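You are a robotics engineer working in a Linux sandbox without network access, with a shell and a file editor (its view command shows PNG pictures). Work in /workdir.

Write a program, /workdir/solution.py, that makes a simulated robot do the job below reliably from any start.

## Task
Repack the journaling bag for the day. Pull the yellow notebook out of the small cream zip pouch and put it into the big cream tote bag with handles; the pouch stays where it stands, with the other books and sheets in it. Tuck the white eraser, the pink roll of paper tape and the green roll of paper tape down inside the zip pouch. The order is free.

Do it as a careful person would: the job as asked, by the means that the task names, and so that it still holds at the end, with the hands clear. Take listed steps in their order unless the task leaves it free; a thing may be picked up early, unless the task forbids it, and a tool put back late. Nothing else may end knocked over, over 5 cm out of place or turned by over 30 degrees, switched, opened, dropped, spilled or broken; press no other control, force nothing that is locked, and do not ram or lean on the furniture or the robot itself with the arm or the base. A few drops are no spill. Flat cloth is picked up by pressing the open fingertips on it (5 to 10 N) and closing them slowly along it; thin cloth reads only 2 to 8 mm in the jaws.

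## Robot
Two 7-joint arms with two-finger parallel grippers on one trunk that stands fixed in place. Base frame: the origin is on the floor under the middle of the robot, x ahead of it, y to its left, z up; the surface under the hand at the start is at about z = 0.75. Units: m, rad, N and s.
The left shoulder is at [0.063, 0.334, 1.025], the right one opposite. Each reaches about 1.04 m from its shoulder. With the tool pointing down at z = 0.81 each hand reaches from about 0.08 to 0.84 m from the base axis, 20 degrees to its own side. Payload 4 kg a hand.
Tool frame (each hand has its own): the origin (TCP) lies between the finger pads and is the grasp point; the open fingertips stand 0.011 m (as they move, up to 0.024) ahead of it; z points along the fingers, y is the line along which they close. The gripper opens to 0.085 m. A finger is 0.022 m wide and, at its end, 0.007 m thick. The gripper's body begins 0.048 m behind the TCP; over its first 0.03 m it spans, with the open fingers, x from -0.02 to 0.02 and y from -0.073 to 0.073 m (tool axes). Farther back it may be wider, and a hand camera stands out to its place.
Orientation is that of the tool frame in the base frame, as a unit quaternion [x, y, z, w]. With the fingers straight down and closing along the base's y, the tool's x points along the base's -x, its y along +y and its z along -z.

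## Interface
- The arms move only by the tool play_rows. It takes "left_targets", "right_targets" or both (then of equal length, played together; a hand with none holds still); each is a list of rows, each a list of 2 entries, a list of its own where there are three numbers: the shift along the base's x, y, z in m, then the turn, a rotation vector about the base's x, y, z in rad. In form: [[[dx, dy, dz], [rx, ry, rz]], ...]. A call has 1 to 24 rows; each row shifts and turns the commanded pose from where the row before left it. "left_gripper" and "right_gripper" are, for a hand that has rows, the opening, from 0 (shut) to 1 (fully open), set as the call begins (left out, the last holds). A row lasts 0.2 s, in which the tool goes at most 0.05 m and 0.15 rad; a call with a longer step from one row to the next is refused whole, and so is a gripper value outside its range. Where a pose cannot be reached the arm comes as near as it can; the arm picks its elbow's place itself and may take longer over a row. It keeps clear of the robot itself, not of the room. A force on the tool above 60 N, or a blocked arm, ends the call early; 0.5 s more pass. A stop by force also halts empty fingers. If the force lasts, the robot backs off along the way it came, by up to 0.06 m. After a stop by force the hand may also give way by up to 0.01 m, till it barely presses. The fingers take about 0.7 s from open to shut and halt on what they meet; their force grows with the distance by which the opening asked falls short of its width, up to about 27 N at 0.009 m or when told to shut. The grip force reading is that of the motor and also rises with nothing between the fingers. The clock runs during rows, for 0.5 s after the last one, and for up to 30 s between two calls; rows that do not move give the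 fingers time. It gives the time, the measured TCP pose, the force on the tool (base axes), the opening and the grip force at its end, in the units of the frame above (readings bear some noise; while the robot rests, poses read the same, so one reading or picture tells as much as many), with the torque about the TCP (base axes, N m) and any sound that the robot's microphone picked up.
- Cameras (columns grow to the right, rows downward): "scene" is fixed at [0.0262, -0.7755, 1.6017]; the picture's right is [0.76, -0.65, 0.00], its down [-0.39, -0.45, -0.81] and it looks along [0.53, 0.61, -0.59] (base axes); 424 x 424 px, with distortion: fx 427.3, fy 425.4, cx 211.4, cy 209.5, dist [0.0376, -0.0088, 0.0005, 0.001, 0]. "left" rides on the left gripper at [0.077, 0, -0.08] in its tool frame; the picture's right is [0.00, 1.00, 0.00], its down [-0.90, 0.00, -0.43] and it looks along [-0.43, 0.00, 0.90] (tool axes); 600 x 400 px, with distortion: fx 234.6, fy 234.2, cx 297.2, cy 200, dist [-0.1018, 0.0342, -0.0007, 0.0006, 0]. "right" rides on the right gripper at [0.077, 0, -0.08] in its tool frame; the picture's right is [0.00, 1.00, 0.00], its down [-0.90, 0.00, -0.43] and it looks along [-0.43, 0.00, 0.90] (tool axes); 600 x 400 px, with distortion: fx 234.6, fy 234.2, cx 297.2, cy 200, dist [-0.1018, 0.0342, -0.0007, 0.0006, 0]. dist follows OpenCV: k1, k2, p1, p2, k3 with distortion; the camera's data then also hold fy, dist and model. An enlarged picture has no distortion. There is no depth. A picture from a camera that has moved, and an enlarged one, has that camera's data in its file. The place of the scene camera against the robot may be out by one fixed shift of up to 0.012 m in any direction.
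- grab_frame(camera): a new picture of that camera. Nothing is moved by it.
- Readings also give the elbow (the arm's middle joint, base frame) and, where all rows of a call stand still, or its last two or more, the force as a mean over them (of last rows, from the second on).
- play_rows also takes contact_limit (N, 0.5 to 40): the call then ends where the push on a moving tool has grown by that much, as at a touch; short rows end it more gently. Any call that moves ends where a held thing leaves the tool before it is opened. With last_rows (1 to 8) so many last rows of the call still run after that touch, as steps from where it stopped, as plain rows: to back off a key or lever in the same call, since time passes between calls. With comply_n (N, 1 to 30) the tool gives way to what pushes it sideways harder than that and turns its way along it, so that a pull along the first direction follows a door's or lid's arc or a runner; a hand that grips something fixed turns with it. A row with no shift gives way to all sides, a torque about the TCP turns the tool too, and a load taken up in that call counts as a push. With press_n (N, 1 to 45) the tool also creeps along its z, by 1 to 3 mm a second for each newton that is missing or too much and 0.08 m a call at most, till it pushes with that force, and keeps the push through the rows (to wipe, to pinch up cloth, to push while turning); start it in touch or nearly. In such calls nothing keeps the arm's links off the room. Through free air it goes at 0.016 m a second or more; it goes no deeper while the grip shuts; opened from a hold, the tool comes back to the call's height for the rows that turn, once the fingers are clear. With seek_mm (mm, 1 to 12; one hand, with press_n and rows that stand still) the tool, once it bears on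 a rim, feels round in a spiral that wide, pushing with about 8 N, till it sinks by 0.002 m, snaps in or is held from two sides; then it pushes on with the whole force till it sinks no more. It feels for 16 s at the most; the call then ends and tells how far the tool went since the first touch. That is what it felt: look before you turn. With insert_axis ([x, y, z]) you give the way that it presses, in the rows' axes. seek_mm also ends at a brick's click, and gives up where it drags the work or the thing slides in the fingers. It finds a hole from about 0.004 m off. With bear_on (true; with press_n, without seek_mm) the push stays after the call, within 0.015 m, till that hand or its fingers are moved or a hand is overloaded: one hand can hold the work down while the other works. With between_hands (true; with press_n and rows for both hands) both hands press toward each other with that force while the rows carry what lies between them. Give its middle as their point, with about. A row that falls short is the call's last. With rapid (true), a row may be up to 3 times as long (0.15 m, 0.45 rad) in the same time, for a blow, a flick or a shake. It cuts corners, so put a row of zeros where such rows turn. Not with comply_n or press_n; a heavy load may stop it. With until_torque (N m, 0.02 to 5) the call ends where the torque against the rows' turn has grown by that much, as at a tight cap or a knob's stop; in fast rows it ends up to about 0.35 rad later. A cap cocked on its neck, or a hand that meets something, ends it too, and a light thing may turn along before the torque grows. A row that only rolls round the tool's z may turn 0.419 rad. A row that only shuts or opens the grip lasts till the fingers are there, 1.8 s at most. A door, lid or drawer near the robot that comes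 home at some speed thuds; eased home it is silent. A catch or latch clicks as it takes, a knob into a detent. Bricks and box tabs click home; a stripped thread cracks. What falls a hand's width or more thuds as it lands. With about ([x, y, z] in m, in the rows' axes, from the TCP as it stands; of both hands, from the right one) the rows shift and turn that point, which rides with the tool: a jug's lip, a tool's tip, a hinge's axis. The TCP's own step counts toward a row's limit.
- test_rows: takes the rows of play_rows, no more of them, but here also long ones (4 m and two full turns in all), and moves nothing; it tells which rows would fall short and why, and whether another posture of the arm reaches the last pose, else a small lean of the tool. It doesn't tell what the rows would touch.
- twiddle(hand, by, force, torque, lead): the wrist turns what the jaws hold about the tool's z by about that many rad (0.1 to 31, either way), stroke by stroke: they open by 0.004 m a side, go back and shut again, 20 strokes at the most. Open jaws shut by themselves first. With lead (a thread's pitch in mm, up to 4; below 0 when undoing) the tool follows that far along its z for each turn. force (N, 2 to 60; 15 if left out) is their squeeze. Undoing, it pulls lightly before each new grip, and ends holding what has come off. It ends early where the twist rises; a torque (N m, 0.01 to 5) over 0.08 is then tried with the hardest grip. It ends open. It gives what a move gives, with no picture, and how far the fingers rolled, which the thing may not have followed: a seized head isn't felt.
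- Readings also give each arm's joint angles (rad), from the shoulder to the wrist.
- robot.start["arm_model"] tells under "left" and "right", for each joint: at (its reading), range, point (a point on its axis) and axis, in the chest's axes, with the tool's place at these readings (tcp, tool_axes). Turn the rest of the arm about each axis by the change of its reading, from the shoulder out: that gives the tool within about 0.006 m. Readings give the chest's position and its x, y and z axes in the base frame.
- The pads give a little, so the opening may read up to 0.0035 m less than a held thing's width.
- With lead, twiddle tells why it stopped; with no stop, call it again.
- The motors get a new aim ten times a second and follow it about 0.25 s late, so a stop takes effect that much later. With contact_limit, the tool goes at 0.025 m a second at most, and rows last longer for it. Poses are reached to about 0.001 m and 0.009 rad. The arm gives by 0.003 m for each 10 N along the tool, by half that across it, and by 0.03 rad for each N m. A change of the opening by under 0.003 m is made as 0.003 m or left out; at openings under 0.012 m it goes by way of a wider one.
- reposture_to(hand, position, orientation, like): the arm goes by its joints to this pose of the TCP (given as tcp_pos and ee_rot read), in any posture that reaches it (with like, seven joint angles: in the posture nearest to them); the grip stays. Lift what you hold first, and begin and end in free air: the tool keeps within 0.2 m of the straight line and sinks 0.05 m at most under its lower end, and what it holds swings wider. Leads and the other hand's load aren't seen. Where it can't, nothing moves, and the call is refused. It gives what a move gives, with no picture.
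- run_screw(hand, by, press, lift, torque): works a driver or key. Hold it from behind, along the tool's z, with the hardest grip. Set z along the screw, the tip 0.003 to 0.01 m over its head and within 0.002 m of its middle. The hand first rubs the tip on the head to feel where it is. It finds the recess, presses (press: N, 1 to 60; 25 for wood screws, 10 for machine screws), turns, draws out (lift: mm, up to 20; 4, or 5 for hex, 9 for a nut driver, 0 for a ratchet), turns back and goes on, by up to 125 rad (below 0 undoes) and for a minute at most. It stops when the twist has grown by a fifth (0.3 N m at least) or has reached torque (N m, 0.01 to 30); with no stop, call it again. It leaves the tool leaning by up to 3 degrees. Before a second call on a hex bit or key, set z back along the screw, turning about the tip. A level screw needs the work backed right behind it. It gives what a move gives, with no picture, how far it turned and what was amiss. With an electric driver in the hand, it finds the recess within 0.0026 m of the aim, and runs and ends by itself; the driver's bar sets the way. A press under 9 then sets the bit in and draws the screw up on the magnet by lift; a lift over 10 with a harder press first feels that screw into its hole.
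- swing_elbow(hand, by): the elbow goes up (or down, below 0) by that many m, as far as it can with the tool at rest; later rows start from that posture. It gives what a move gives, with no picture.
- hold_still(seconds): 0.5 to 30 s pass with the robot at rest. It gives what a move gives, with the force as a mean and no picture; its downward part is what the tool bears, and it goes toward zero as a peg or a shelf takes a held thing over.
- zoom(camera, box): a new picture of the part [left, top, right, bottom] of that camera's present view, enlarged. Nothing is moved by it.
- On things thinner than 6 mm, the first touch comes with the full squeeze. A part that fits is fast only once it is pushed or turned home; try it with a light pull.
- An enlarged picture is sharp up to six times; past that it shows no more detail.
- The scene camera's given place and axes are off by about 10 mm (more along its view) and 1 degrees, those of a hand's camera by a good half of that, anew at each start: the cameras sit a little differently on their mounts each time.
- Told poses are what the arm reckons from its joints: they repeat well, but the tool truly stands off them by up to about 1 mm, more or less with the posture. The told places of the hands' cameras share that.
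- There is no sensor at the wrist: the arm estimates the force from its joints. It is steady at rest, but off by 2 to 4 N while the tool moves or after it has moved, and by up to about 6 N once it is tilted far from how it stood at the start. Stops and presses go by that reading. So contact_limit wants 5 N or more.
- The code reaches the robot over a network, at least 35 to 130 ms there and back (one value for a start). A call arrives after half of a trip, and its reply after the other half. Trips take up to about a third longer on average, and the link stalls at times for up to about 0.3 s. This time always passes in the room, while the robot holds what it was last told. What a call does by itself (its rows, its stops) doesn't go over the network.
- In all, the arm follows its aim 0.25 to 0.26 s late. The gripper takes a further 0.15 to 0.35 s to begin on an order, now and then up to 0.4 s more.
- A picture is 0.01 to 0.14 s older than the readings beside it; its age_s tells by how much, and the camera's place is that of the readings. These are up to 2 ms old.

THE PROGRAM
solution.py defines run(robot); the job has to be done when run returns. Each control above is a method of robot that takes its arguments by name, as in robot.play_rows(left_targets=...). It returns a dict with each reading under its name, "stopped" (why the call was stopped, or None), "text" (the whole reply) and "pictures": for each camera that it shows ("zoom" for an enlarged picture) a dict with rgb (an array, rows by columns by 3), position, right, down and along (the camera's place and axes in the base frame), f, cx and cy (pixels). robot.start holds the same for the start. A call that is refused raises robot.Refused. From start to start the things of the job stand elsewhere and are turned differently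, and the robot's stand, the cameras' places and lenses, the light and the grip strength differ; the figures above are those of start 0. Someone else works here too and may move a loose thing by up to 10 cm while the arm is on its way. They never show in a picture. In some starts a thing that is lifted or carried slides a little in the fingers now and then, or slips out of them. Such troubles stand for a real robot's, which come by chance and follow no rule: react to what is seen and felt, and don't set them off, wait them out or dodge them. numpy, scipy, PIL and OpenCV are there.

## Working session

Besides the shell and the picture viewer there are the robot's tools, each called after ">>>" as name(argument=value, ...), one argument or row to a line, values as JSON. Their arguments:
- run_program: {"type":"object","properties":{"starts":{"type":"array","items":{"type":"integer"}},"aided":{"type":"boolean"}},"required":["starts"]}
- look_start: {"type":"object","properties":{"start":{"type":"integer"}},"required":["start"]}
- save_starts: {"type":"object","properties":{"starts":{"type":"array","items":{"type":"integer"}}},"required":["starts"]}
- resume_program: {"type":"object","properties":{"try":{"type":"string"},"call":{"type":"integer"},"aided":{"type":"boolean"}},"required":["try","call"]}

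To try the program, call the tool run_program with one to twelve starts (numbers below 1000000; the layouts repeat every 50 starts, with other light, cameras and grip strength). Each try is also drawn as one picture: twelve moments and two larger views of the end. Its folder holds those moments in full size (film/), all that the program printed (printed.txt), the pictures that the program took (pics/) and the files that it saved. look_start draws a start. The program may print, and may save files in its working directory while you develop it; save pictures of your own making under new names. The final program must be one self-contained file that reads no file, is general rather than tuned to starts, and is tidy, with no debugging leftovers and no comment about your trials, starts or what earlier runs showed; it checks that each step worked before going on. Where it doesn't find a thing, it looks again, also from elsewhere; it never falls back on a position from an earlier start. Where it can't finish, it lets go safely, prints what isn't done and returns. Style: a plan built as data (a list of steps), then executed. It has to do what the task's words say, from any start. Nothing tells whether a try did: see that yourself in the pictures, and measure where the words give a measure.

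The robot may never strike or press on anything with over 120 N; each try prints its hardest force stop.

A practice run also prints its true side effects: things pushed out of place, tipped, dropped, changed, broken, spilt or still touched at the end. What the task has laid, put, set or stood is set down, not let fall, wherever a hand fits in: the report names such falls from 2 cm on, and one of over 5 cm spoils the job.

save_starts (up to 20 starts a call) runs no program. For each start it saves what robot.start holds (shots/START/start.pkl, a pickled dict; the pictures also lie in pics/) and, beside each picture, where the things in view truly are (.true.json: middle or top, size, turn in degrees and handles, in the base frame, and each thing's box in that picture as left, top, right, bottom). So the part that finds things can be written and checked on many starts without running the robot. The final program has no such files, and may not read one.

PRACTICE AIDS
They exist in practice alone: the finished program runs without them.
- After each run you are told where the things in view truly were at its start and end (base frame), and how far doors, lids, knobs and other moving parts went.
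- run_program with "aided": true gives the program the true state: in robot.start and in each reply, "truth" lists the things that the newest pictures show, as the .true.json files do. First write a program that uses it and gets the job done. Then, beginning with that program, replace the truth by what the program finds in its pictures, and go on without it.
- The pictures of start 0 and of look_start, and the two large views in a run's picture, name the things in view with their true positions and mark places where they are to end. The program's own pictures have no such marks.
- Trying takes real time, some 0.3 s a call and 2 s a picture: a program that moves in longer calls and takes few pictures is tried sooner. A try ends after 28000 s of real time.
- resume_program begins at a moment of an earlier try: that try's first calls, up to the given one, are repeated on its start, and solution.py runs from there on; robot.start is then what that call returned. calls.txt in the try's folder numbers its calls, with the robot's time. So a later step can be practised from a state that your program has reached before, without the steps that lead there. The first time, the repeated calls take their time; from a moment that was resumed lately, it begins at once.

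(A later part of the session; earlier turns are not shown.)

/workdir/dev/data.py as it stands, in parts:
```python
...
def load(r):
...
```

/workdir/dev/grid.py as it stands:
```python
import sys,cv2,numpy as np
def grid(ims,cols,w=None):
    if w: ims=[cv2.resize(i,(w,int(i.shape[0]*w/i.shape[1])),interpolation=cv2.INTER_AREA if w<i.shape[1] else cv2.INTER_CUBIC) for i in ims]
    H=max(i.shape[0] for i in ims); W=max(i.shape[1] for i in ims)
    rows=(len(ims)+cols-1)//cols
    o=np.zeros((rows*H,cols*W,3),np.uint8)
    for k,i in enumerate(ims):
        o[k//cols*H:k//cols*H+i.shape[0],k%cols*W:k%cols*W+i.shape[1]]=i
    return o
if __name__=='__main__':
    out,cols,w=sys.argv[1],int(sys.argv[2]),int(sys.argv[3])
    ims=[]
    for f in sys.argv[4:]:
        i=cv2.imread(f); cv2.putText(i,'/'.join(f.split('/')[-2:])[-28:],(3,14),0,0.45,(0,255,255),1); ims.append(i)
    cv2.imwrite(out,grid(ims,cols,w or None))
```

```bash
cd /workdir/dev; cat find.py; cat data.py; cat t9.py; cat show.py
```

```text
BRIGHTER = (1.0, 1.0, 1.0)
REDDER = (8.0, -8.0, 0.0)
YELLOWER = (3.0, 3.0, -6.0)


def edges(corners, colour, count):
    """Probes along a line of corners (mm). To the left of the line the colour is stronger than to its right."""
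    corners = np.array(corners, float) / 1000
    run = np.r_[0, np.cumsum(np.linalg.norm(np.diff(corners, axis=0), axis=1))]
    marks = np.linspace(0, run[-1], count + 1)
    stops = np.column_stack([np.interp(marks, run, column) for column in corners.T])
    return [((a + b) / 2, bearing(b - a) + np.pi / 2, colour) for a, b in zip(stops, stops[1:])]


def circle(radius, colour, count, inside=True):
    return [(radius / 1000 * toward(angle)[:2], angle + np.pi * inside, colour)
            for angle in np.linspace(0, 2 * np.pi, count, endpoint=False)]


def rectangle(u0, u1, v0, v1, colour, along, across):
    corners = [(u0, v0), (u1, v0), (u1, v1), (u0, v1), (u0, v0)]
    return [probe for i, count in enumerate([along, across] * 2) for probe in edges(corners[i:i + 2], colour, count)]


@dataclass(eq=False)
class Model:
    """What a thing's top looks like: its edges, the turn after which it looks the same, and its size."""
    size: np.ndarray
    probes: list
    period: float

    @property
    def level(self):
        return DESK + self.size[2]


POUCH_MOUTH = [(-98, 4), (-78, 15), (-55, 24), (-25, 28), (15, 29.5), (50, 31), (63, 27), (86, 3),
               (65, -12), (35, -27), (5, -34), (-25, -31), (-55, -21), (-80, -8), (-98, 4)]
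ROLL = Model(np.array([0.042, 0.042, 0.015]), circle(21, BRIGHTER, 24) + circle(15, BRIGHTER, 24, inside=False), 0)
ERASER = Model(np.array([0.062, 0.022, 0.012]), rectangle(-31, 31, -11, 11, BRIGHTER, 10, 6), np.pi)
POUCH = Model(np.array([0.21, 0.07, 0.125]), edges(POUCH_MOUTH, BRIGHTER, 48), 2 * np.pi)
NOTEBOOK = Model(np.array([0.152, 0.0132, 0.115]), rectangle(-76, 76, -6.6, 6.6, YELLOWER, 16, 3), np.pi)
PLANNER = Model(np.array([0.184, 0.036, 0.136]),
                rectangle(-13, 13, -14, 14, REDDER, 0, 6)
                + [probe for sign in (1, -1) for probe in edges([(-90 * sign, -18 * sign), (90 * sign, -18 * sign)], REDDER, 8)]
                + [probe for u in (-85, 15) for probe in rectangle(u, u + 70, -14, 14, tuple(np.negative(REDDER)), 4, 0)]
                + rectangle(-86, 86, -13, 13, BRIGHTER, 0, 3), np.pi)


def search(shot, model, grid, turns, count=1):
    """The places on the grid where the model fits best, as pairs of a score (at most 1) and a thing."""
    flat, seen = shot.flatten(grid)
    level = blurred(np.log(flat + 12), 1.0)
    slopes = np.gradient(level * 2.8, axis=(0, 1))
    margin = int(max(np.linalg.norm(probe[0]) for probe in model.probes) / grid.cell) + 2
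    rows, columns = seen.shape

    @cache
    def response(colour, direction):
        along, across, _ = toward(direction * np.pi / 12)
        contrast = (along * slopes[0] + across * slopes[1]) @ np.float32(colour)
        return np.pad((np.tanh(contrast) * seen).astype(np.float32), margin)

    best, best_turn = np.full(seen.shape, -np.inf, np.float32), np.zeros(seen.shape)
    for turn in turns:
        total = np.zeros_like(best)
        for point, normal, colour in model.probes:
            offset = point[0] * toward(turn) + point[1] * toward(turn + np.pi / 2)
            row, column = np.round(offset[:2] / grid.cell).astype(int) + margin
            total += response(colour, round((normal + turn) * 12 / np.pi) % 24)[row:row + rows, column:column + columns]
        best_turn[total > best] = turn
        best = np.maximum(best, total)
    peaks = np.argwhere(best == ndimage.maximum_filter(best, int(0.03 / grid.cell)))
    peaks = peaks[np.argsort(-best[tuple(peaks.T)])[:count]]
    return [(best[tuple(peak)] / len(model.probes), Thing(grid.place(peak), grid.yaw + best_turn[tuple(peak)], model.size))
            for peak in peaks]


def scan(shot, model, middle, extent, cell, count=1):
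    """Searches a square of the desk for the model at any turn."""
    turns = np.arange(0, model.period + 1e-6, 2.5 * cell / model.size[0])
    return search(shot, model, Grid([*middle[:2], model.level], 0, extent, extent, cell), turns, count)


def refine(shot, model, thing, cell):
    """Fits the model more finely where it was found."""
    grid = Grid(thing.top, thing.yaw, *(model.size[:2] + 0.025), cell)
    turns = np.arange(-10, 11) * cell / model.size[0] if model.period else [0]
    return search(shot, model, grid, turns)[0]

import sys,pickle,os,glob; sys.path.insert(0,'/workdir/dev')
from lib import *
from grid import grid as G
np.set_printoptions(precision=2,suppress=True,linewidth=160)
def load(r):
    S=pickle.load(open(r+'/saved.pkl','rb'))
    f=r+'/mount.pkl'
    if os.path.exists(f): M=pickle.load(open(f,'rb'))
    else:
        M={}
        for h in ('left','right'):
            M[h]=np.zeros(6); calibrate([Shot(p,M[h]) for p in S if p['hand']==h and p['tag'] in ('start','cal1','cal2','cal3')])
        pickle.dump(M,open(f,'wb'))
    out=[]
    for p in S:
        s=Shot(p,M[p['hand']]); s.tag=p['tag']; s.hand=p['hand']; s.truth=p.get('truth') or []; s.raw=p; s.run=r.split('/')[-1]; out.append(s)
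    return out
def true(shots,name):
    for s in shots:
        for t in s.truth:
            if t['name']==name: return t
def bgr(f): return np.ascontiguousarray(np.clip(f,0,255).astype(np.uint8)[::-1,::-1,::-1])
RUNS=sorted(glob.glob('/workdir/runs/01[89]_*'))
from data import *
import time
def allt(S,name):
    o=[]
    for s in S[:12]:
        for t in s.truth:
            if t['name']==name and all(np.linalg.norm(np.subtract(t['centre'],q)[:2])>0.02 for q in o): o.append(np.array(t['centre']))
    return o
for r in RUNS[4:]:
    S=load(r); line=r[-9:]
    for name,model,tags,cell in [('canvas zip pouch',POUCH,('cal2','cal3'),0.0025),('canvas tote bag',PLANNER,('cal3',),0.0025),('eraser',ERASER,('cal2',),0.002),('washi tape roll',ROLL,('cal2',),0.002)]:
        T=allt(S,name); t0=time.time(); hit=[[] for _ in T]; bad=0
        for s in S:
            if s.tag in tags:
                for sc,th in scan(s,model,s.place+[0.2*(s.tag=='cal3'),0,0],1.1,cell,4):
                    d=[np.linalg.norm((th.top-t)[:2]) for t in T]
                    if min(d)<0.025: hit[int(np.argmin(d))].append(round(float(sc),2))
                    elif sc>bad: bad=sc; where=th.top[:2]-allt(S,'canvas zip pouch')[0][:2]*[0,1]
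        line+=f' | {name[-5:]} {hit} bad {bad:.2f} {where} {time.time()-t0:.0f}s'
    print(line)
import sys,pickle,cv2,numpy as np
sys.path.insert(0,'/workdir/dev')
from grid import grid
# show.py out cols width regex runs...
import re
out,cols,w,pat=sys.argv[1],int(sys.argv[2]),int(sys.argv[3]),sys.argv[4]
ims=[]
for r in sys.argv[5:]:
    for k,p in enumerate(pickle.load(open(r+'/saved.pkl','rb'))):
        if re.fullmatch(pat,p['tag']):
            i=np.ascontiguousarray(p['rgb'][...,::-1]); cv2.putText(i,f"{r.split('/')[-1]} {k} {p['tag']}",(3,18),0,0.6,(0,255,255),1); ims.append(i)
cv2.imwrite(out,grid(ims,cols,w))
```

```bash
cd /workdir/dev; cat aid1.py; echo ------; cat aid2.py
```

```text
import pickle
# spheres that cover the hand: x, y, z in the tool frame, and radius
HAND = np.array([[0, 0.035, 0.005, 0.018], [0, -0.035, 0.005, 0.018], [0, 0.048, -0.05, 0.025], [0, -0.048, -0.05, 0.025],
                 [0, 0, -0.1, 0.045], [0, 0, -0.16, 0.045], [0, 0, -0.23, 0.05], [0, 0, -0.31, 0.06],
                 [0.077, 0, -0.085, 0.03], [0.06, 0, -0.17, 0.045]])

class Job:
    def __init__(self, robot):
        self.robot = robot
        self.readings = dict(robot.start)
        self.arms = [Arm(robot, h, self.readings) for h in ('left', 'right')]
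        self.T = {}; self.saved = []
        self.note(robot.start['truth'])
        for h in ('left', 'right'): self.saved.append(dict(robot.start['pictures'][h], tag='start', hand=h, truth=robot.start['truth'], pos=robot.start[h + '_tcp_pos'], quat=robot.start[h + '_ee_rot']))
    def note(self, truth):
        self.seen = truth
        for t in truth:
            if 'washi' not in t['name']: self.T[t['name']] = t
    def snap(self, arm, tag, at=None, half=None):
        p = arm.picture()
        if at is not None:
            d = at - p['position']; z = d @ p['along']
            u, v = p['cx'] + p['f'] * (d @ p['right']) / z, p['cy'] + p['f'] * (d @ p['down']) / z
            h = half * p['f'] / z
            self.keep(arm, p, tag + '_full')
            p = arm.picture([int(max(0, u - 1.5 * h)), int(max(0, v - h)), int(min(600, u + 1.5 * h)), int(min(400, v + h))])
        self.keep(arm, p, tag)
    def keep(self, arm, p, tag):
        self.note(self.readings['truth'])
        self.saved.append(dict(p, tag=tag, hand=arm.hand, truth=self.seen, pos=arm.read('tcp_pos'), quat=arm.read('ee_rot'), opening=arm.opening))
    def log(self, arm, tag):
        print('%6.1f %-10s %s q %s elb %.2f w %.4f F %s' % (self.readings['time'], tag, np.round(arm.pose.pos, 3), np.round(arm.read('joint angles'), 1), arm.read('elbow')[2], arm.opening, arm.read('wrist_force')))
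    def nearest(self, name, p):
        c = [t for t in self.seen if t['name'] == name]
        return min(c, key=lambda t: np.linalg.norm(np.subtract(t['centre'], p))) if c else None

    def clearance(self, pose, things=None):
        centres = pose.point(HAND[:, :3])
        return min((t.distance(centres) - HAND[:, 3]).min() for t in things or [self.pouch, self.tote])

    def route(self, arm, start, goal):
        for height in (0.93, 0.97, 1.01, 1.05, 1.1):
            way = [start.at_height(max(height, start.pos[2])), goal.at_height(max(height, goal.pos[2]))]
            if min(self.clearance(p) for p in arm.between(way, 0.04, 0.2)) > 0.035:
                break
        return way + [goal]

    def travel(self, arm, goal, **options):
        arm.go(self.route(arm, arm.pose, goal), **options)

    def view(self, arm, place, rise):
        heading = bearing(place - arm.shoulder)
        for pitch in rad([25.5, 35, 45, 55, 65]):
            for back in (0, 0.03, 0.06, 0.09):
                pose = Pose.putting(CAMERA_ON_TOOL, place + UP * rise - toward(heading) * back * (pitch > 1), heading, pitch)
                if arm.stretch(pose) < WRIST_REACH - 0.02: return pose
        return pose

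    def survey(self):
        tote = self.T.get('canvas tote bag')
        for arm in self.arms:
            side = np.sign(arm.read('joint angles')[6])
            y = 0.32 * arm.side
            arm.go([Pose(np.array([0.45, y, 1.12]), side * np.pi / 2)]); self.snap(arm, 'cal1')
            arm.go([Pose(np.array([0.50, y, 1.2]), 0, rad(28))]); self.snap(arm, 'cal2')
            self.log(arm, 'survey')
            for t in self.seen:
                if 'washi' in t['name'] and t['centre'][0] < 1.0 and all(np.linalg.norm(np.subtract(t['centre'], r)) > 0.02 for r in self.rolls): self.rolls.append(np.array(t['centre']))
        p = np.array(self.T['canvas zip pouch']['centre']); t = np.array(self.T['canvas tote bag']['centre'])
        self.pouch = Thing(np.array([p[0], p[1], 0.88]), rad(-7.6), POUCH)
        self.tote = Thing(np.array([t[0] - 0.04, t[1], 0.96]), np.pi / 2, np.array([0.28, 0.27, 0.2]))
        n = self.T['yellow notebook']
        self.book = Thing(np.array([n['centre'][0], n['centre'][1] + 0.0013, 0.865]), rad(-7.6), NOTEBOOK)
        self.gap = Thing(np.array([t[0] - 0.049, t[1], 0.86]), np.pi / 2, NOTEBOOK)
        ways = [w for a in self.arms for th in rad(np.arange(0, 40, 5)) for w in [self.book_way(a, th)] if w]
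        self.way = min(ways, key=lambda w: w[0]); self.arm = self.way[1]
        print('      way', self.arm.hand, 'theta', np.degrees(self.way[2].pitch).round(), 'lean', np.degrees(self.way[5]).round())
        arm = self.arm
        other = [a for a in self.arms if a is not arm][0]
        other.go([Pose(np.array([0.3, 0.5 * other.side, 1.2]), other.side * 0.5)])
        arm.go([Pose(np.array([0.52, 0.32 * arm.side, 1.08]), -arm.side * np.pi / 2, rad(15))]); self.snap(arm, 'cal3')

    def book_way(self, arm, pitch):
        book, gap = self.book, self.gap
        grasp = Pose.putting([-0.011, 0, TIP_AHEAD], book.top - UP * 0.0085 - book.along * (0.011 - 0.008 * min(1, pitch / rad(15))), book.yaw, pitch)
        edge = grasp.local(book.top - UP * book.size[2])
        out = grasp.moved(UP * 0.142 - book.along * 0.007)
        if arm.stretch(out) > WRIST_REACH: return None
        heading = gap.yaw if arm.side < 0 else gap.yaw - np.pi
        inward = toward(gap.yaw - np.pi / 2)
        way, leans = [], []
        for x, z, lean in [(-0.012, 0.965, 28), (-0.007, 0.87, 25), (-0.003, 0.84, 23), (0.001, 0.78, 20), (0, 0.765, 20)]:
            place = gap.top + inward * x - toward(heading) * 0.008 + UP * (z - gap.top[2])
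            for lean in rad(np.arange(lean, 50)):
                rot = Rotation.from_euler('ZXY', [heading, arm.side * lean, -pitch]) * FINGERS_DOWN
                pose = Pose.of(place - rot.apply(edge), rot)
                if arm.stretch(pose) < WRIST_REACH: break
            else: return None
            way.append(pose); leans.append(lean)
        cost = (pitch / rad(20)) ** 2 + (max(0, leans[-1] - rad(20)) / rad(7)) ** 2
        return cost, arm, grasp, out, way, leans, edge

    def books(self):
        print('      ', [(n[:5], self.T[n]['centre'], self.T[n].get('yaw'), self.T[n].get('tilt')) for n in ('white memo book', 'grey notebook', 'canvas zip pouch') if n in self.T])

    def notebook(self):
        arm = self.arm
        t = np.array(self.T['canvas tote bag']['centre'])
        look = np.array([t[0] - 0.04, t[1], 0.88])
        self.travel(arm, self.view(arm, look, 0.3)); self.log(arm, 'tote look'); self.snap(arm, 'tote', look + [0.02, 0, 0], 0.16)
        self.travel(arm, self.view(arm, self.pouch.top, 0.21)); self.log(arm, 'pouch look'); self.snap(arm, 'pouch', self.pouch.top, 0.11)
        self.books()
        book = self.book
        _, _, grasp, out, way, leans, edge = self.way
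        self.slot = Thing(np.array([book.top[0], book.top[1] + 0.001, 0.855]), book.yaw, NOTEBOOK)
        arm.go([grasp.moved(UP * 0.06), grasp.moved(UP * 0.02)], opening=0.024); arm.settle(grasp.moved(UP * 0.02))
        self.snap(arm, 'book hover')
        arm.follow([grasp.moved(-UP * 0.006)], step=0.003, contact_limit=5); self.log(arm, 'down'); print('      dz', (arm.pose.pos - grasp.pos).round(4))
        arm.go([arm.pose.moved(UP * 0.001)])
        arm.grip(0); self.log(arm, 'shut')
        self.snap(arm, 'book held')
        held = arm.pose
        mid = held.local(np.array(self.T['yellow notebook']['centre']))
        def inhand(): print('      shift', ((arm.pose.local(np.array(self.T['yellow notebook']['centre'])) - mid) * 1e3).round(1))
        base = held.moved(-book.along * 0.007 + UP * 0.005)
        arm.go([base], step=0.004)
        if WIGGLE: arm.go([base.moved(book.across * WIGGLE), base.moved(book.across * WIGGLE), base.moved(-book.across * WIGGLE), base.moved(-book.across * WIGGLE), base], step=0.002)
        arm.go([base.moved(UP * 0.04)], step=0.01)
        arm.go([out], step=0.025); self.log(arm, 'lifted'); self.snap(arm, 'book lifted'); self.books(); inhand()
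        up = arm.eased(out.moved(UP * 0.07 - book.along * 0.03))
        print('      can', arm.can_follow([up] + way))
        arm.go([up, way[0]], step=0.025, turn=0.1); self.log(arm, 'over tote'); self.snap(arm, 'book over'); inhand()
        arm.go(way[1:2], step=0.015)
        print(arm.follow(way[2:], step=0.005, contact_limit=12)); self.log(arm, 'in tote'); self.snap(arm, 'book in')
        inhand()
        arm.grip(0.026)
        back = arm.pose.moved(-arm.pose.rot.apply([0, 0, 0.03]))
        arm.follow([back], step=0.008)
        arm.go([replace(back, pos=back.pos + [-0.06, 0, 0.15])], step=0.025, opening=FULL_OPENING)
        self.travel(arm, self.view(arm, look, 0.3)); self.snap(arm, 'tote after', look + [0.02, 0, 0], 0.16)
        print('      ', {k: self.T['yellow notebook'].get(k) for k in ('centre', 'tilt', 'foot_top_z')}, self.T['canvas tote bag']['centre'])

    def grasps(self, item, eraser):
        if eraser:
            ways = [(item.yaw + k * np.pi / 2, *((ERASER[0], ERASER[1]) if k % 2 == 0 else (ERASER[1], ERASER[0])), 0.25 * (k % 2)) for k in range(4)]
        else:
            ways = [(h, ROLL[0], ROLL[0], 0) for h in rad(np.arange(0, 360, 15))]
        for heading, length, width, cost in ways:
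            inset = 0.0 if not eraser else length / 2 - (0.016 if length > 0.03 else 0.005)
            pos = item.top - toward(heading) * (0.0126 + inset); pos[2] = DESK + 0.024
            lead = item.top + toward(heading) * length / 2 - UP * item.size[2]
            yield Pose(pos, heading, PICK_PITCH), lead, width, cost

    def tuck(self, item, name, shift):
        eraser = name == 'eraser'
        arm = self.arm
        self.travel(arm, self.view(arm, self.pouch.top, 0.21), opening=FULL_OPENING); self.snap(arm, 'slot', self.pouch.top, 0.11); self.books()
        m, g = self.T.get('white memo book'), self.T.get('grey notebook')
        slot = replace(self.slot, top=self.slot.top + self.slot.along * shift)
        for attempt in range(3):
            options = []
            for grasp, lead, width, cost in self.grasps(item, eraser):
                for side in (1, -1):
                    place = Pose.putting(grasp.local(lead), slot.top, slot.yaw + side * np.pi / 2, PICK_PITCH - np.pi / 2)
                    tilted = replace(place, pitch=place.pitch + rad(25)).moved(UP * 0.02)
                    s = max(arm.stretch(grasp.at_height(0.93)), arm.stretch(place), arm.stretch(tilted))
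                    clear = self.clearance(grasp, [self.pouch, self.tote])
                    if s > WRIST_REACH or arm.stretch(grasp) < 0.28 or clear < 0.012 or abs(arm.twist(grasp)) > 2.7: continue
                    c = cost + 0.2 * abs(arm.twist(grasp) - arm.twist(place)) + 10 * max(0, 0.05 - clear) + 5 * max(0, s - 0.68) + 5 * max(0, 0.4 - arm.stretch(grasp)) + 0.3 * max(0, abs(arm.twist(grasp)) - 1.6)
                    options.append((c, grasp, lead, width, side, place))
            options.sort(key=lambda o: o[0])
            for k, (c, grasp, lead, width, side, place) in enumerate(options[:15]):
                if arm.can_follow(self.route(arm, arm.pose, grasp) + self.route(arm, grasp, place)): break
            else:
                raise Trouble('no grasp of %d' % len(options))
            print('      ', name, 'option', k, 'of', len(options), 'twist', round(np.degrees(arm.twist(grasp))), round(np.degrees(arm.twist(place))), 'width', width)
            hover = grasp.moved(UP * 0.06)
            self.travel(arm, hover, opening=min(width + 0.022, 0.085)); self.log(arm, 'hover'); self.snap(arm, 'hover ' + name, item.top, 0.06)
            now = self.nearest('eraser' if eraser else 'washi tape roll', item.top)
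            if np.linalg.norm(np.subtract(now['centre'], item.top)[:2]) < 0.003: break
            print('MOVED', now['centre'], item.top)
            item = Thing(np.array([*now['centre'][:2], item.top[2]]), rad(now['yaw']), item.size)
        arm.go([grasp.moved(UP * 0.015)], step=0.02)
        arm.follow([grasp], step=0.005, contact_limit=8)
        arm.grip(width - 0.012); self.log(arm, 'grip'); self.snap(arm, 'held ' + name, item.top, 0.045)
        lead = arm.pose.local(lead)
        mid = arm.pose.local(item.top - UP * item.size[2] / 2)
        def inhand():
            t = self.nearest('eraser' if eraser else 'washi tape roll', arm.pose.point(mid))
            print('       in hand shift', ((arm.pose.local(np.array(t['centre'])) - mid) * 1e3).round(1), 'tilt', t.get('tilt'), t['centre'])
        inhand()
        thick = item.size[2]
        v = toward(slot.yaw + side * np.pi / 2)
        def at(lv, lz, ga):
            return Pose.putting(lead, slot.top + v * lv + UP * lz, slot.yaw + side * np.pi / 2, PICK_PITCH - np.pi / 2 + rad(ga))
        first = at(-0.002, 0.035, 25)
        self.travel(arm, first, step=0.03, turn=0.12); self.log(arm, 'over slot'); self.snap(arm, 'over ' + name, arm.pose.point(mid), 0.045); inhand()
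        arm.go([at(-0.002, 0.005, 25)], step=0.01); arm.settle(at(-0.002, 0.005, 25))
        e = -thick / 2
        stop = arm.follow([at(-0.002, -0.004, 25), at(e - 0.002, -0.004, 25), at(e - 0.002, -0.007, 8), at(e, -0.009, 0), at(e, -0.05, 0)], step=0.003, turn=0.06, contact_limit=5)
        d = arm.pose.point(lead) - slot.top
        self.log(arm, 'inserted'); print('       lead v %.1f z %.1f' % (d @ v * 1e3, d[2] * 1e3), 'pitch', round(np.degrees(arm.pose.pitch))); self.snap(arm, 'in ' + name); inhand()
        arm.grip(width + 0.01)
        arm.go([arm.pose.moved(UP * 0.07)], step=0.015)

WIGGLE = 0.005
def run(robot):
    J = Job(robot); J.rolls = []
    try:
        J.survey(); J.notebook()
        for c, shift in zip(J.rolls, (-0.032, 0.018)):
            J.tuck(Thing(np.array([c[0], c[1], DESK + ROLL[2]]), 0, ROLL), 'roll', shift)
        e = J.T['eraser']
        J.tuck(Thing(np.array([*e['centre'][:2], DESK + ERASER[2]]), rad(e['yaw']), ERASER), 'eraser', -0.007)
        arm = J.arm
        J.travel(arm, J.view(arm, J.pouch.top, 0.21), opening=FULL_OPENING); J.snap(arm, 'slot', J.pouch.top, 0.11); J.books()
    except Trouble as t:
        print('TROUBLE', t, [l for l in J.readings['text'].split('\n') if 'reach' in l]); J.log(J.arm, 'trouble')
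    finally:
        pickle.dump(J.saved, open('saved.pkl', 'wb'))
------
import pickle
# spheres that cover the hand: x, y, z in the tool frame, and radius
HAND = np.array([[0, 0.035, 0.005, 0.018], [0, -0.035, 0.005, 0.018], [0, 0.048, -0.05, 0.025], [0, -0.048, -0.05, 0.025],
                 [0, 0, -0.1, 0.045], [0, 0, -0.16, 0.045], [0, 0, -0.23, 0.05], [0, 0, -0.31, 0.06],
                 [0.077, 0, -0.085, 0.03], [0.06, 0, -0.17, 0.045]])

class Job:
    def __init__(self, robot):
        self.robot = robot
        self.readings = dict(robot.start)
        self.arms = [Arm(robot, h, self.readings) for h in ('left', 'right')]
        self.T = {}; self.saved = []
        self.note(robot.start['truth'])
        for h in ('left', 'right'): self.saved.append(dict(robot.start['pictures'][h], tag='start', hand=h, truth=robot.start['truth'], pos=robot.start[h + '_tcp_pos'], quat=robot.start[h + '_ee_rot']))
    def note(self, truth):
        self.seen = truth
        for t in truth:
            if 'washi' not in t['name']: self.T[t['name']] = t
    def snap(self, arm, tag, at=None, half=None):
        p = arm.picture()
        if at is not None:
            d = at - p['position']; z = d @ p['along']
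            u, v = p['cx'] + p['f'] * (d @ p['right']) / z, p['cy'] + p['f'] * (d @ p['down']) / z
            h = half * p['f'] / z
            self.keep(arm, p, tag + '_full')
            p = arm.picture([int(max(0, u - 1.5 * h)), int(max(0, v - h)), int(min(600, u + 1.5 * h)), int(min(400, v + h))])
        self.keep(arm, p, tag)
    def keep(self, arm, p, tag):
        self.note(self.readings['truth'])
        self.saved.append(dict(p, tag=tag, hand=arm.hand, truth=self.seen, pos=arm.read('tcp_pos'), quat=arm.read('ee_rot'), opening=arm.opening))
    def log(self, arm, tag):
        print('%6.1f %-10s %s q %s elb %.2f w %.4f F %s' % (self.readings['time'], tag, np.round(arm.pose.pos, 3), np.round(arm.read('joint angles'), 1), arm.read('elbow')[2], arm.opening, arm.read('wrist_force')))
    def nearest(self, name, p):
        c = [t for t in self.seen if t['name'] == name]
        return min(c, key=lambda t: np.linalg.norm(np.subtract(t['centre'], p))) if c else None

    def clearance(self, pose, things=None):
        centres = pose.point(HAND[:, :3])
        return min((t.distance(centres) - HAND[:, 3]).min() for t in things or [self.pouch, self.tote])

    def route(self, arm, start, goal):
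        for height in (0.93, 0.97, 1.01, 1.05, 1.1):
            way = [start.at_height(max(height, start.pos[2])), goal.at_height(max(height, goal.pos[2]))]
            if min(self.clearance(p) for p in arm.between(way, 0.04, 0.2)) > 0.035:
                break
        return way + [goal]

    def travel(self, arm, goal, **options):
        arm.go(self.route(arm, arm.pose, goal), **options)

    def view(self, arm, place, rise):
        heading = bearing(place - arm.shoulder)
        for pitch in rad([25.5, 35, 45, 55, 65]):
            for back in (0, 0.03, 0.06, 0.09):
                pose = Pose.putting(CAMERA_ON_TOOL, place + UP * rise - toward(heading) * back * (pitch > 1), heading, pitch)
                if arm.stretch(pose) < WRIST_REACH - 0.02: return pose
        return pose

    def survey(self):
        tote = self.T.get('canvas tote bag')
        for arm in self.arms:
            side = np.sign(arm.read('joint angles')[6])
            y = 0.32 * arm.side
            arm.go([Pose(np.array([0.45, y, 1.12]), side * np.pi / 2)]); self.snap(arm, 'cal1')
            arm.go([Pose(np.array([0.50, y, 1.2]), 0, rad(28))]); self.snap(arm, 'cal2')
            self.log(arm, 'survey')
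            for t in self.seen:
                if 'washi' in t['name'] and t['centre'][0] < 1.0 and all(np.linalg.norm(np.subtract(t['centre'], r)) > 0.02 for r in self.rolls): self.rolls.append(np.array(t['centre']))
        p = np.array(self.T['canvas zip pouch']['centre']); t = np.array(self.T['canvas tote bag']['centre'])
        self.pouch = Thing(np.array([p[0], p[1], 0.88]), rad(-7.6), POUCH)
        self.tote = Thing(np.array([t[0] - 0.04, t[1], 0.96]), np.pi / 2, np.array([0.28, 0.27, 0.2]))
        n = self.T['yellow notebook']
        self.book = Thing(np.array([n['centre'][0], n['centre'][1] + 0.0013, 0.865]), rad(-7.6), NOTEBOOK)
        self.gap = Thing(np.array([t[0] - 0.049, t[1], 0.86]), np.pi / 2, NOTEBOOK)
        ways = [w for a in self.arms for th in rad(np.arange(0, 40, 5)) for w in [self.book_way(a, th)] if w]
        self.way = min(ways, key=lambda w: w[0]); self.arm = self.way[1]
        print('      way', self.arm.hand, 'theta', np.degrees(self.way[2].pitch).round(), 'lean', np.degrees(self.way[5]).round())
        arm = self.arm
        other = [a for a in self.arms if a is not arm][0]
        other.go([Pose(np.array([0.3, 0.5 * other.side, 1.2]), other.side * 0.5)])
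        arm.go([Pose(np.array([0.52, 0.32 * arm.side, 1.08]), -arm.side * np.pi / 2, rad(15))]); self.snap(arm, 'cal3')

    def book_way(self, arm, pitch):
        book, gap = self.book, self.gap
        grasp = Pose.putting([-0.011, 0, TIP_AHEAD], book.top - UP * 0.0085 - book.along * (0.011 - 0.008 * min(1, pitch / rad(15))), book.yaw, pitch)
        edge = grasp.local(book.top - UP * book.size[2])
        out = grasp.moved(UP * 0.142 - book.along * 0.007)
        if arm.stretch(out) > WRIST_REACH: return None
        heading = gap.yaw if arm.side < 0 else gap.yaw - np.pi
        inward = toward(gap.yaw - np.pi / 2)
        way, leans = [], []
        for x, z, lean in [(-0.012, 0.965, 28), (-0.007, 0.87, 25), (-0.003, 0.84, 23), (0.001, 0.78, 20), (0, 0.765, 20)]:
            place = gap.top + inward * x - toward(heading) * 0.008 + UP * (z - gap.top[2])
            for lean in rad(np.arange(lean, 50)):
                rot = Rotation.from_euler('ZXY', [heading, arm.side * lean, -pitch]) * FINGERS_DOWN
                pose = Pose.of(place - rot.apply(edge), rot)
                if arm.stretch(pose) < WRIST_REACH: break
            else: return None
            way.append(pose); leans.append(lean)
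        cost = (pitch / rad(20)) ** 2 + (max(0, leans[-1] - rad(20)) / rad(7)) ** 2
        return cost, arm, grasp, out, way, leans, edge

    def books(self):
        print('      ', [(n[:5], self.T[n]['centre'], self.T[n].get('yaw'), self.T[n].get('tilt')) for n in ('white memo book', 'grey notebook', 'canvas zip pouch') if n in self.T])

    def notebook(self):
        arm = self.arm
        t = np.array(self.T['canvas tote bag']['centre'])
        look = np.array([t[0] - 0.04, t[1], 0.88])
        self.travel(arm, self.view(arm, look, 0.3)); self.log(arm, 'tote look'); self.snap(arm, 'tote', look + [0.02, 0, 0], 0.16)
        self.travel(arm, self.view(arm, self.pouch.top, 0.21)); self.log(arm, 'pouch look'); self.snap(arm, 'pouch', self.pouch.top, 0.11)
        self.books()
        book = self.book
        _, _, grasp, out, way, leans, edge = self.way
        self.slot = Thing(np.array([book.top[0], book.top[1] + 0.001, 0.855]), book.yaw, NOTEBOOK)
        arm.go([grasp.moved(UP * 0.06), grasp.moved(UP * 0.02)], opening=0.024); arm.settle(grasp.moved(UP * 0.02))
        self.snap(arm, 'book hover')
        arm.follow([grasp.moved(-UP * 0.006)], step=0.003, contact_limit=5); self.log(arm, 'down'); print('      dz', (arm.pose.pos - grasp.pos).round(4))
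        arm.go([arm.pose.moved(UP * 0.001)])
        arm.grip(0); self.log(arm, 'shut')
        self.snap(arm, 'book held')
        held = arm.pose
        mid = held.local(np.array(self.T['yellow notebook']['centre']))
        def inhand(): print('      shift', ((arm.pose.local(np.array(self.T['yellow notebook']['centre'])) - mid) * 1e3).round(1))
        base = held.moved(-book.along * 0.007 + UP * 0.005)
        arm.go([base], step=0.004)
        if WIGGLE: arm.go([base.moved(book.across * WIGGLE), base.moved(book.across * WIGGLE), base.moved(-book.across * WIGGLE), base.moved(-book.across * WIGGLE), base], step=0.002)
        arm.go([base.moved(UP * 0.04)], step=0.01)
        arm.go([out], step=0.025); self.log(arm, 'lifted'); self.snap(arm, 'book lifted'); self.books(); inhand()
        up = arm.eased(out.moved(UP * 0.07 - book.along * 0.03))
        print('      can', arm.can_follow([up] + way))
        arm.go([up, way[0]], step=0.025, turn=0.1); self.log(arm, 'over tote'); self.snap(arm, 'book over'); inhand()
        arm.go(way[1:2], step=0.015)
        print(arm.follow(way[2:], step=0.005, contact_limit=12)); self.log(arm, 'in tote'); self.snap(arm, 'book in')
        inhand()
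        arm.grip(0.026)
        back = arm.pose.moved(-arm.pose.rot.apply([0, 0, 0.03]))
        arm.follow([back], step=0.008)
        arm.go([replace(back, pos=back.pos + [-0.06, 0, 0.15])], step=0.025, opening=FULL_OPENING)
        self.travel(arm, self.view(arm, look, 0.3)); self.snap(arm, 'tote after', look + [0.02, 0, 0], 0.16)
        print('      ', {k: self.T['yellow notebook'].get(k) for k in ('centre', 'tilt', 'foot_top_z')}, self.T['canvas tote bag']['centre'])

    def grasps(self, item, eraser):
        if eraser:
            ways = [(item.yaw + k * np.pi / 2, *((ERASER[0], ERASER[1]) if k % 2 == 0 else (ERASER[1], ERASER[0])), 0.25 * (k % 2)) for k in range(4)]
        else:
            ways = [(h, ROLL[0], ROLL[0], 0) for h in rad(np.arange(0, 360, 15))]
        for heading, length, width, cost in ways:
            inset = 0.0 if not eraser else length / 2 - (0.016 if length > 0.03 else 0.005)
            pos = item.top - toward(heading) * (0.0126 + inset); pos[2] = DESK + 0.024
            lead = item.top + toward(heading) * length / 2 - UP * item.size[2]
            yield Pose(pos, heading, PICK_PITCH), lead, width, cost

    def tuck(self, item, name, shift):
        eraser = name == 'eraser'
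        arm = self.arm
        self.travel(arm, self.view(arm, self.pouch.top, 0.21), opening=FULL_OPENING); self.snap(arm, 'slot', self.pouch.top, 0.11); self.books()
        m, g = self.T.get('white memo book'), self.T.get('grey notebook')
        slot = replace(self.slot, top=self.slot.top + self.slot.along * shift)
        for attempt in range(3):
            options = []
            for grasp, lead, width, cost in self.grasps(item, eraser):
                for side in (1, -1):
                    place = Pose.putting(grasp.local(lead), slot.top, slot.yaw + side * np.pi / 2, PICK_PITCH - np.pi / 2)
                    tilted = replace(place, pitch=place.pitch + rad(25)).moved(UP * 0.02)
                    s = max(arm.stretch(grasp.at_height(0.93)), arm.stretch(place), arm.stretch(tilted))
                    clear = self.clearance(grasp, [self.pouch, self.tote])
                    if s > WRIST_REACH or arm.stretch(grasp) < 0.28 or clear < 0.012 or abs(arm.twist(grasp)) > 2.7: continue
                    c = cost + 0.2 * abs(arm.twist(grasp) - arm.twist(place)) + 10 * max(0, 0.05 - clear) + 5 * max(0, s - 0.68) + 5 * max(0, 0.4 - arm.stretch(grasp)) + 0.3 * max(0, abs(arm.twist(grasp)) - 1.6)
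                    options.append((c, grasp, lead, width, side, place))
            options.sort(key=lambda o: o[0])
            for k, (c, grasp, lead, width, side, place) in enumerate(options[:15]):
                if arm.can_follow(self.route(arm, arm.pose, grasp) + self.route(arm, grasp, place)): break
            else:
                raise Trouble('no grasp of %d' % len(options))
            print('      ', name, 'option', k, 'of', len(options), 'twist', round(np.degrees(arm.twist(grasp))), round(np.degrees(arm.twist(place))), 'width', width)
            hover = grasp.moved(UP * 0.06)
            self.travel(arm, hover, opening=min(width + 0.022, 0.085)); self.log(arm, 'hover'); self.snap(arm, 'hover ' + name, item.top, 0.06)
            now = self.nearest('eraser' if eraser else 'washi tape roll', item.top)
            if np.linalg.norm(np.subtract(now['centre'], item.top)[:2]) < 0.003: break
            print('MOVED', now['centre'], item.top)
            item = Thing(np.array([*now['centre'][:2], item.top[2]]), rad(now['yaw']), item.size)
        arm.go([grasp.moved(UP * 0.015)], step=0.02)
        arm.follow([grasp], step=0.005, contact_limit=8)
        arm.grip(width - 0.012); self.log(arm, 'grip'); self.snap(arm, 'held ' + name, item.top, 0.045)
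        lead = arm.pose.local(lead)
        mid = arm.pose.local(item.top - UP * item.size[2] / 2)
        def inhand():
            t = self.nearest('eraser' if eraser else 'washi tape roll', arm.pose.point(mid))
            print('       in hand shift', ((arm.pose.local(np.array(t['centre'])) - mid) * 1e3).round(1), 'tilt', t.get('tilt'), t['centre'])
        inhand()
        thick = item.size[2]
        v = toward(slot.yaw + side * np.pi / 2)
        def at(lv, lz, ga):
            return Pose.putting(lead, slot.top + v * lv + UP * lz, slot.yaw + side * np.pi / 2, PICK_PITCH - np.pi / 2 + rad(ga))
        first = at(-0.002, 0.035, 25)
        self.travel(arm, first, step=0.03, turn=0.12); self.log(arm, 'over slot'); self.snap(arm, 'over ' + name, arm.pose.point(mid), 0.045); inhand()
        arm.go([at(-0.002, 0.005, 25)], step=0.01); arm.settle(at(-0.002, 0.005, 25))
        e = -thick / 2
        stop = arm.follow([at(-0.002, -0.004, 25), at(e - 0.002, -0.004, 25), at(e - 0.002, -0.007, 8), at(e, -0.009, 0), at(e, -0.05, 0)], step=0.003, turn=0.06, contact_limit=5)
        d = arm.pose.point(lead) - slot.top
        self.log(arm, 'inserted'); print('       lead v %.1f z %.1f' % (d @ v * 1e3, d[2] * 1e3), 'pitch', round(np.degrees(arm.pose.pitch))); self.snap(arm, 'in ' + name); inhand()
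        arm.grip(width + 0.01)
        arm.go([arm.pose.moved(UP * 0.07)], step=0.015)


def run(robot):
    J = Job(robot); J.rolls = []
    def snap(arm, *a):
        arm.call('hold_still', seconds=0.5); J.snap(arm, *a)
        for t in J.seen:
            if 'washi' in t['name'] and t['centre'][0] < 1.0 and all(np.linalg.norm(np.subtract(t['centre'], r)) > 0.02 for r in J.rolls): J.rolls.append(np.array(t['centre']))
    try:
        for arm in J.arms:
            side = np.sign(arm.read('joint angles')[6]); y = 0.32 * arm.side
            arm.go([Pose(np.array([0.45, y, 1.12]), side * np.pi / 2)]); snap(arm, 'cal1')
            arm.go([Pose(np.array([0.50, y, 1.2]), 0, rad(28))]); snap(arm, 'cal2')
            arm.go([Pose(np.array([0.66, 0.26 * arm.side, 1.17]), -arm.side * 0.2, rad(48))]); snap(arm, 'cal3')
            arm.go([Pose(np.array([0.35, 0.48 * arm.side, 1.2]), arm.side * 0.4, rad(15))])
        p = np.array(J.T['canvas zip pouch']['centre']); t = np.array(J.T['canvas tote bag']['centre'])
        J.pouch = Thing(np.array([p[0], p[1], 0.88]), rad(-7.6), POUCH)
        J.tote = Thing(np.array([t[0] - 0.04, t[1], 0.96]), np.pi / 2, np.array([0.28, 0.27, 0.2]))
        arm = min(J.arms, key=lambda a: np.linalg.norm(a.shoulder - (t + p) / 2))
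        look = np.array([t[0] - 0.07, t[1], 0.88])
        J.travel(arm, J.view(arm, look, 0.32)); snap(arm, 'tote', look + [0.06, 0, 0], 0.15)
        J.travel(arm, J.view(arm, J.pouch.top, 0.21)); snap(arm, 'pouch', J.pouch.top, 0.11)
        for c in J.rolls + [np.array(J.T['eraser']['centre'])]:
            if not 0.2 < np.linalg.norm((c - arm.shoulder)[:2]) < 0.85: continue
            J.travel(arm, J.view(arm, c, 0.36)); snap(arm, 'above')
    except Trouble as t:
        print('TROUBLE', t, [l for l in J.readings['text'].split('\n') if 'reach' in l])
    finally:
        pickle.dump(J.saved, open('saved.pkl', 'wb'))
```

View /workdir/start0/pics/000_scene.png

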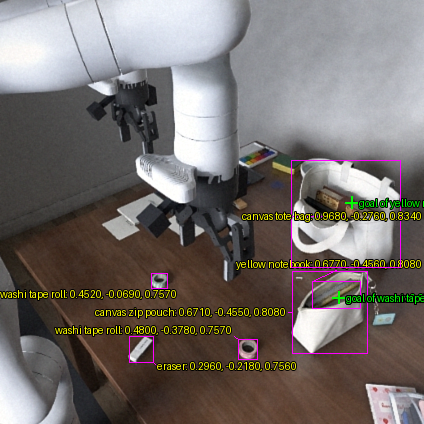

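```bash
cd /workdir/dev; cat grid.py; python show.py ../v/a.png 3 600 'cal2|cal3' ../runs/019_start101 ../runs/019_start108 | tail -1; python -c "
import pickle
S=pickle.load(open('../runs/018_start0/saved.pkl','rb'))
print([(i,p['tag'],p['rgb'].shape) for i,p in enumerate(S)])
for t in S[3]['truth']: print(t)
print(S[3].keys())
"
```

```text
import sys,cv2,numpy as np
def grid(ims,cols,w=None):
    if w: ims=[cv2.resize(i,(w,int(i.shape[0]*w/i.shape[1])),interpolation=cv2.INTER_AREA if w<i.shape[1] else cv2.INTER_CUBIC) for i in ims]
    H=max(i.shape[0] for i in ims); W=max(i.shape[1] for i in ims)
    rows=(len(ims)+cols-1)//cols
    o=np.zeros((rows*H,cols*W,3),np.uint8)
    for k,i in enumerate(ims):
        o[k//cols*H:k//cols*H+i.shape[0],k%cols*W:k%cols*W+i.shape[1]]=i
    return o
if __name__=='__main__':
    out,cols,w=sys.argv[1],int(sys.argv[2]),int(sys.argv[3])
    ims=[]
    for f in sys.argv[4:]:
        i=cv2.imread(f); cv2.putText(i,'/'.join(f.split('/')[-2:])[-28:],(3,14),0,0.45,(0,255,255),1); ims.append(i)
    cv2.imwrite(out,grid(ims,cols,w or None))
[(0, 'start', (400, 600, 3)), (1, 'start', (400, 600, 3)), (2, 'cal1', (400, 600, 3)), (3, 'cal2', (400, 600, 3)), (4, 'cal1', (400, 600, 3)), (5, 'cal2', (400, 600, 3)), (6, 'cal3', (400, 600, 3)), (7, 'tote_full', (400, 600, 3)), (8, 'tote', (396, 600, 3)), (9, 'pouch_full', (400, 600, 3)), (10, 'pouch', (396, 600, 3)), (11, 'book hover', (400, 600, 3)), (12, 'book held', (400, 600, 3)), (13, 'book lifted', (400, 600, 3)), (14, 'book over', (400, 600, 3)), (15, 'book in', (400, 600, 3)), (16, 'tote after_full', (400, 600, 3)), (17, 'tote after', (396, 600, 3)), (18, 'slot_full', (400, 600, 3)), (19, 'slot', (396, 600, 3)), (20, 'hover roll_full', (400, 600, 3)), (21, 'hover roll', (396, 600, 3)), (22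, 'held roll_full', (400, 600, 3)), (23, 'held roll', (396, 600, 3)), (24, 'over roll_full', (400, 600, 3)), (25, 'over roll', (396, 600, 3)), (26, 'in roll', (400, 600, 3)), (27, 'slot_full', (400, 600, 3)), (28, 'slot', (396, 600, 3)), (29, 'hover roll_full', (400, 600, 3)), (30, 'hover roll', (396, 600, 3)), (31, 'held roll_full', (400, 600, 3)), (32, 'held roll', (396, 600, 3)), (33, 'over roll_full', (400, 600, 3)), (34, 'over roll', (396, 600, 3)), (35, 'in roll', (400, 600, 3)), (36, 'slot_full', (400, 600, 3)), (37, 'slot', (396, 600, 3)), (38, 'hover eraser_full', (400, 600, 3)), (39, 'hover eraser', (396, 600, 3)), (40, 'held eraser_full', (400, 600, 3)), (41, 'held eraser', (396, 600, 3)), (42, 'over eraser_full', (400, 600, 3)), (43, 'over eraser', (396, 600, 3)), (44, 'in eraser', (400, 600, 3)), (45, 'slot_full', (400, 600, 3)), (46, 'slot', (396, 600, 3))]
{'name': 'yellow notebook', 'centre': [0.677, -0.456, 0.808], 'size': [0.114, 0.156, 0.01], 'yaw': 82.0, 'tilt': 90, 'foot_top_z': [0.751, 0.865]}
{'name': 'canvas tote bag', 'centre': [0.968, -0.276, 0.834], 'corners': [[1.055, -0.398, 0.751], [1.05, -0.152, 0.751], [0.81, -0.212, 0.901], [0.821, -0.365, 0.893]], 'top_z': 0.959}
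{'name': 'eraser', 'centre': [0.296, -0.218, 0.756], 'size': [0.062, 0.022, 0.012], 'yaw': -161.0, 'tilt': 0, 'foot_top_z': [0.75, 0.762]}
{'name': 'canvas zip pouch', 'centre': [0.671, -0.455, 0.808], 'corners': [[0.759, -0.435, 0.75], [0.592, -0.413, 0.75], [0.583, -0.476, 0.751], [0.751, -0.499, 0.75]], 'top_z': 0.878}
{'name': 'washi tape roll', 'centre': [0.48, -0.378, 0.757], 'size': [0.042, 0.042, 0.015], 'yaw': 70.0, 'tilt': 0, 'foot_top_z': [0.75, 0.765]}
{'name': 'washi tape roll', 'centre': [0.452, -0.069, 0.757], 'size': [0.042, 0.042, 0.015], 'yaw': -22.0, 'tilt': 0, 'foot_top_z': [0.75, 0.765]}
dict_keys(['position', 'right', 'down', 'along', 'f', 'cx', 'cy', 'fy', 'dist', 'model', 'age_s', 'rgb', 'tag', 'hand', 'truth', 'pos', 'quat', 'opening'])
```

View /workdir/v/a.png

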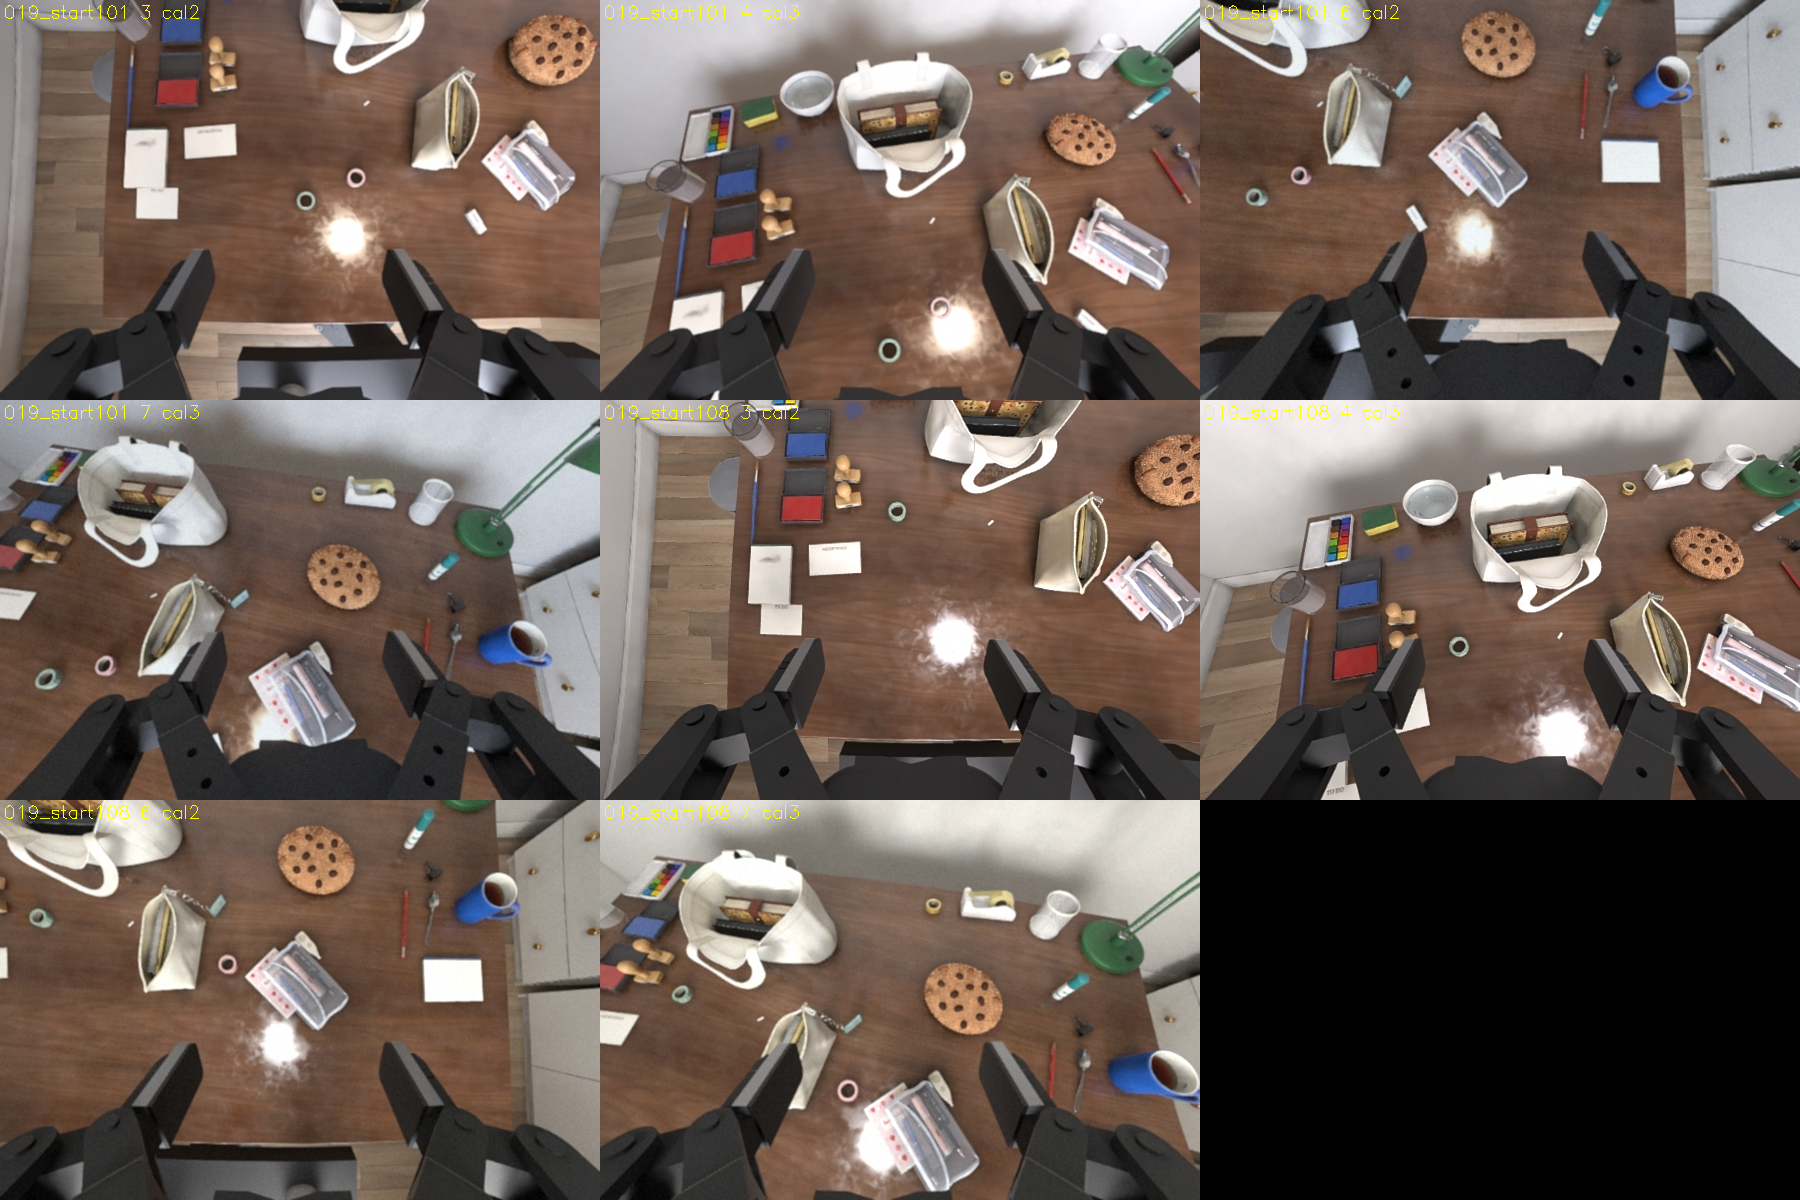

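```bash
cd /workdir/dev; python show.py ../v/a.png 4 450 'hover eraser|held eraser|over eraser|hover roll|held roll|over roll' ../runs/018_start0 ../runs/018_start11 | tail -1
```

```text
(no output)
```

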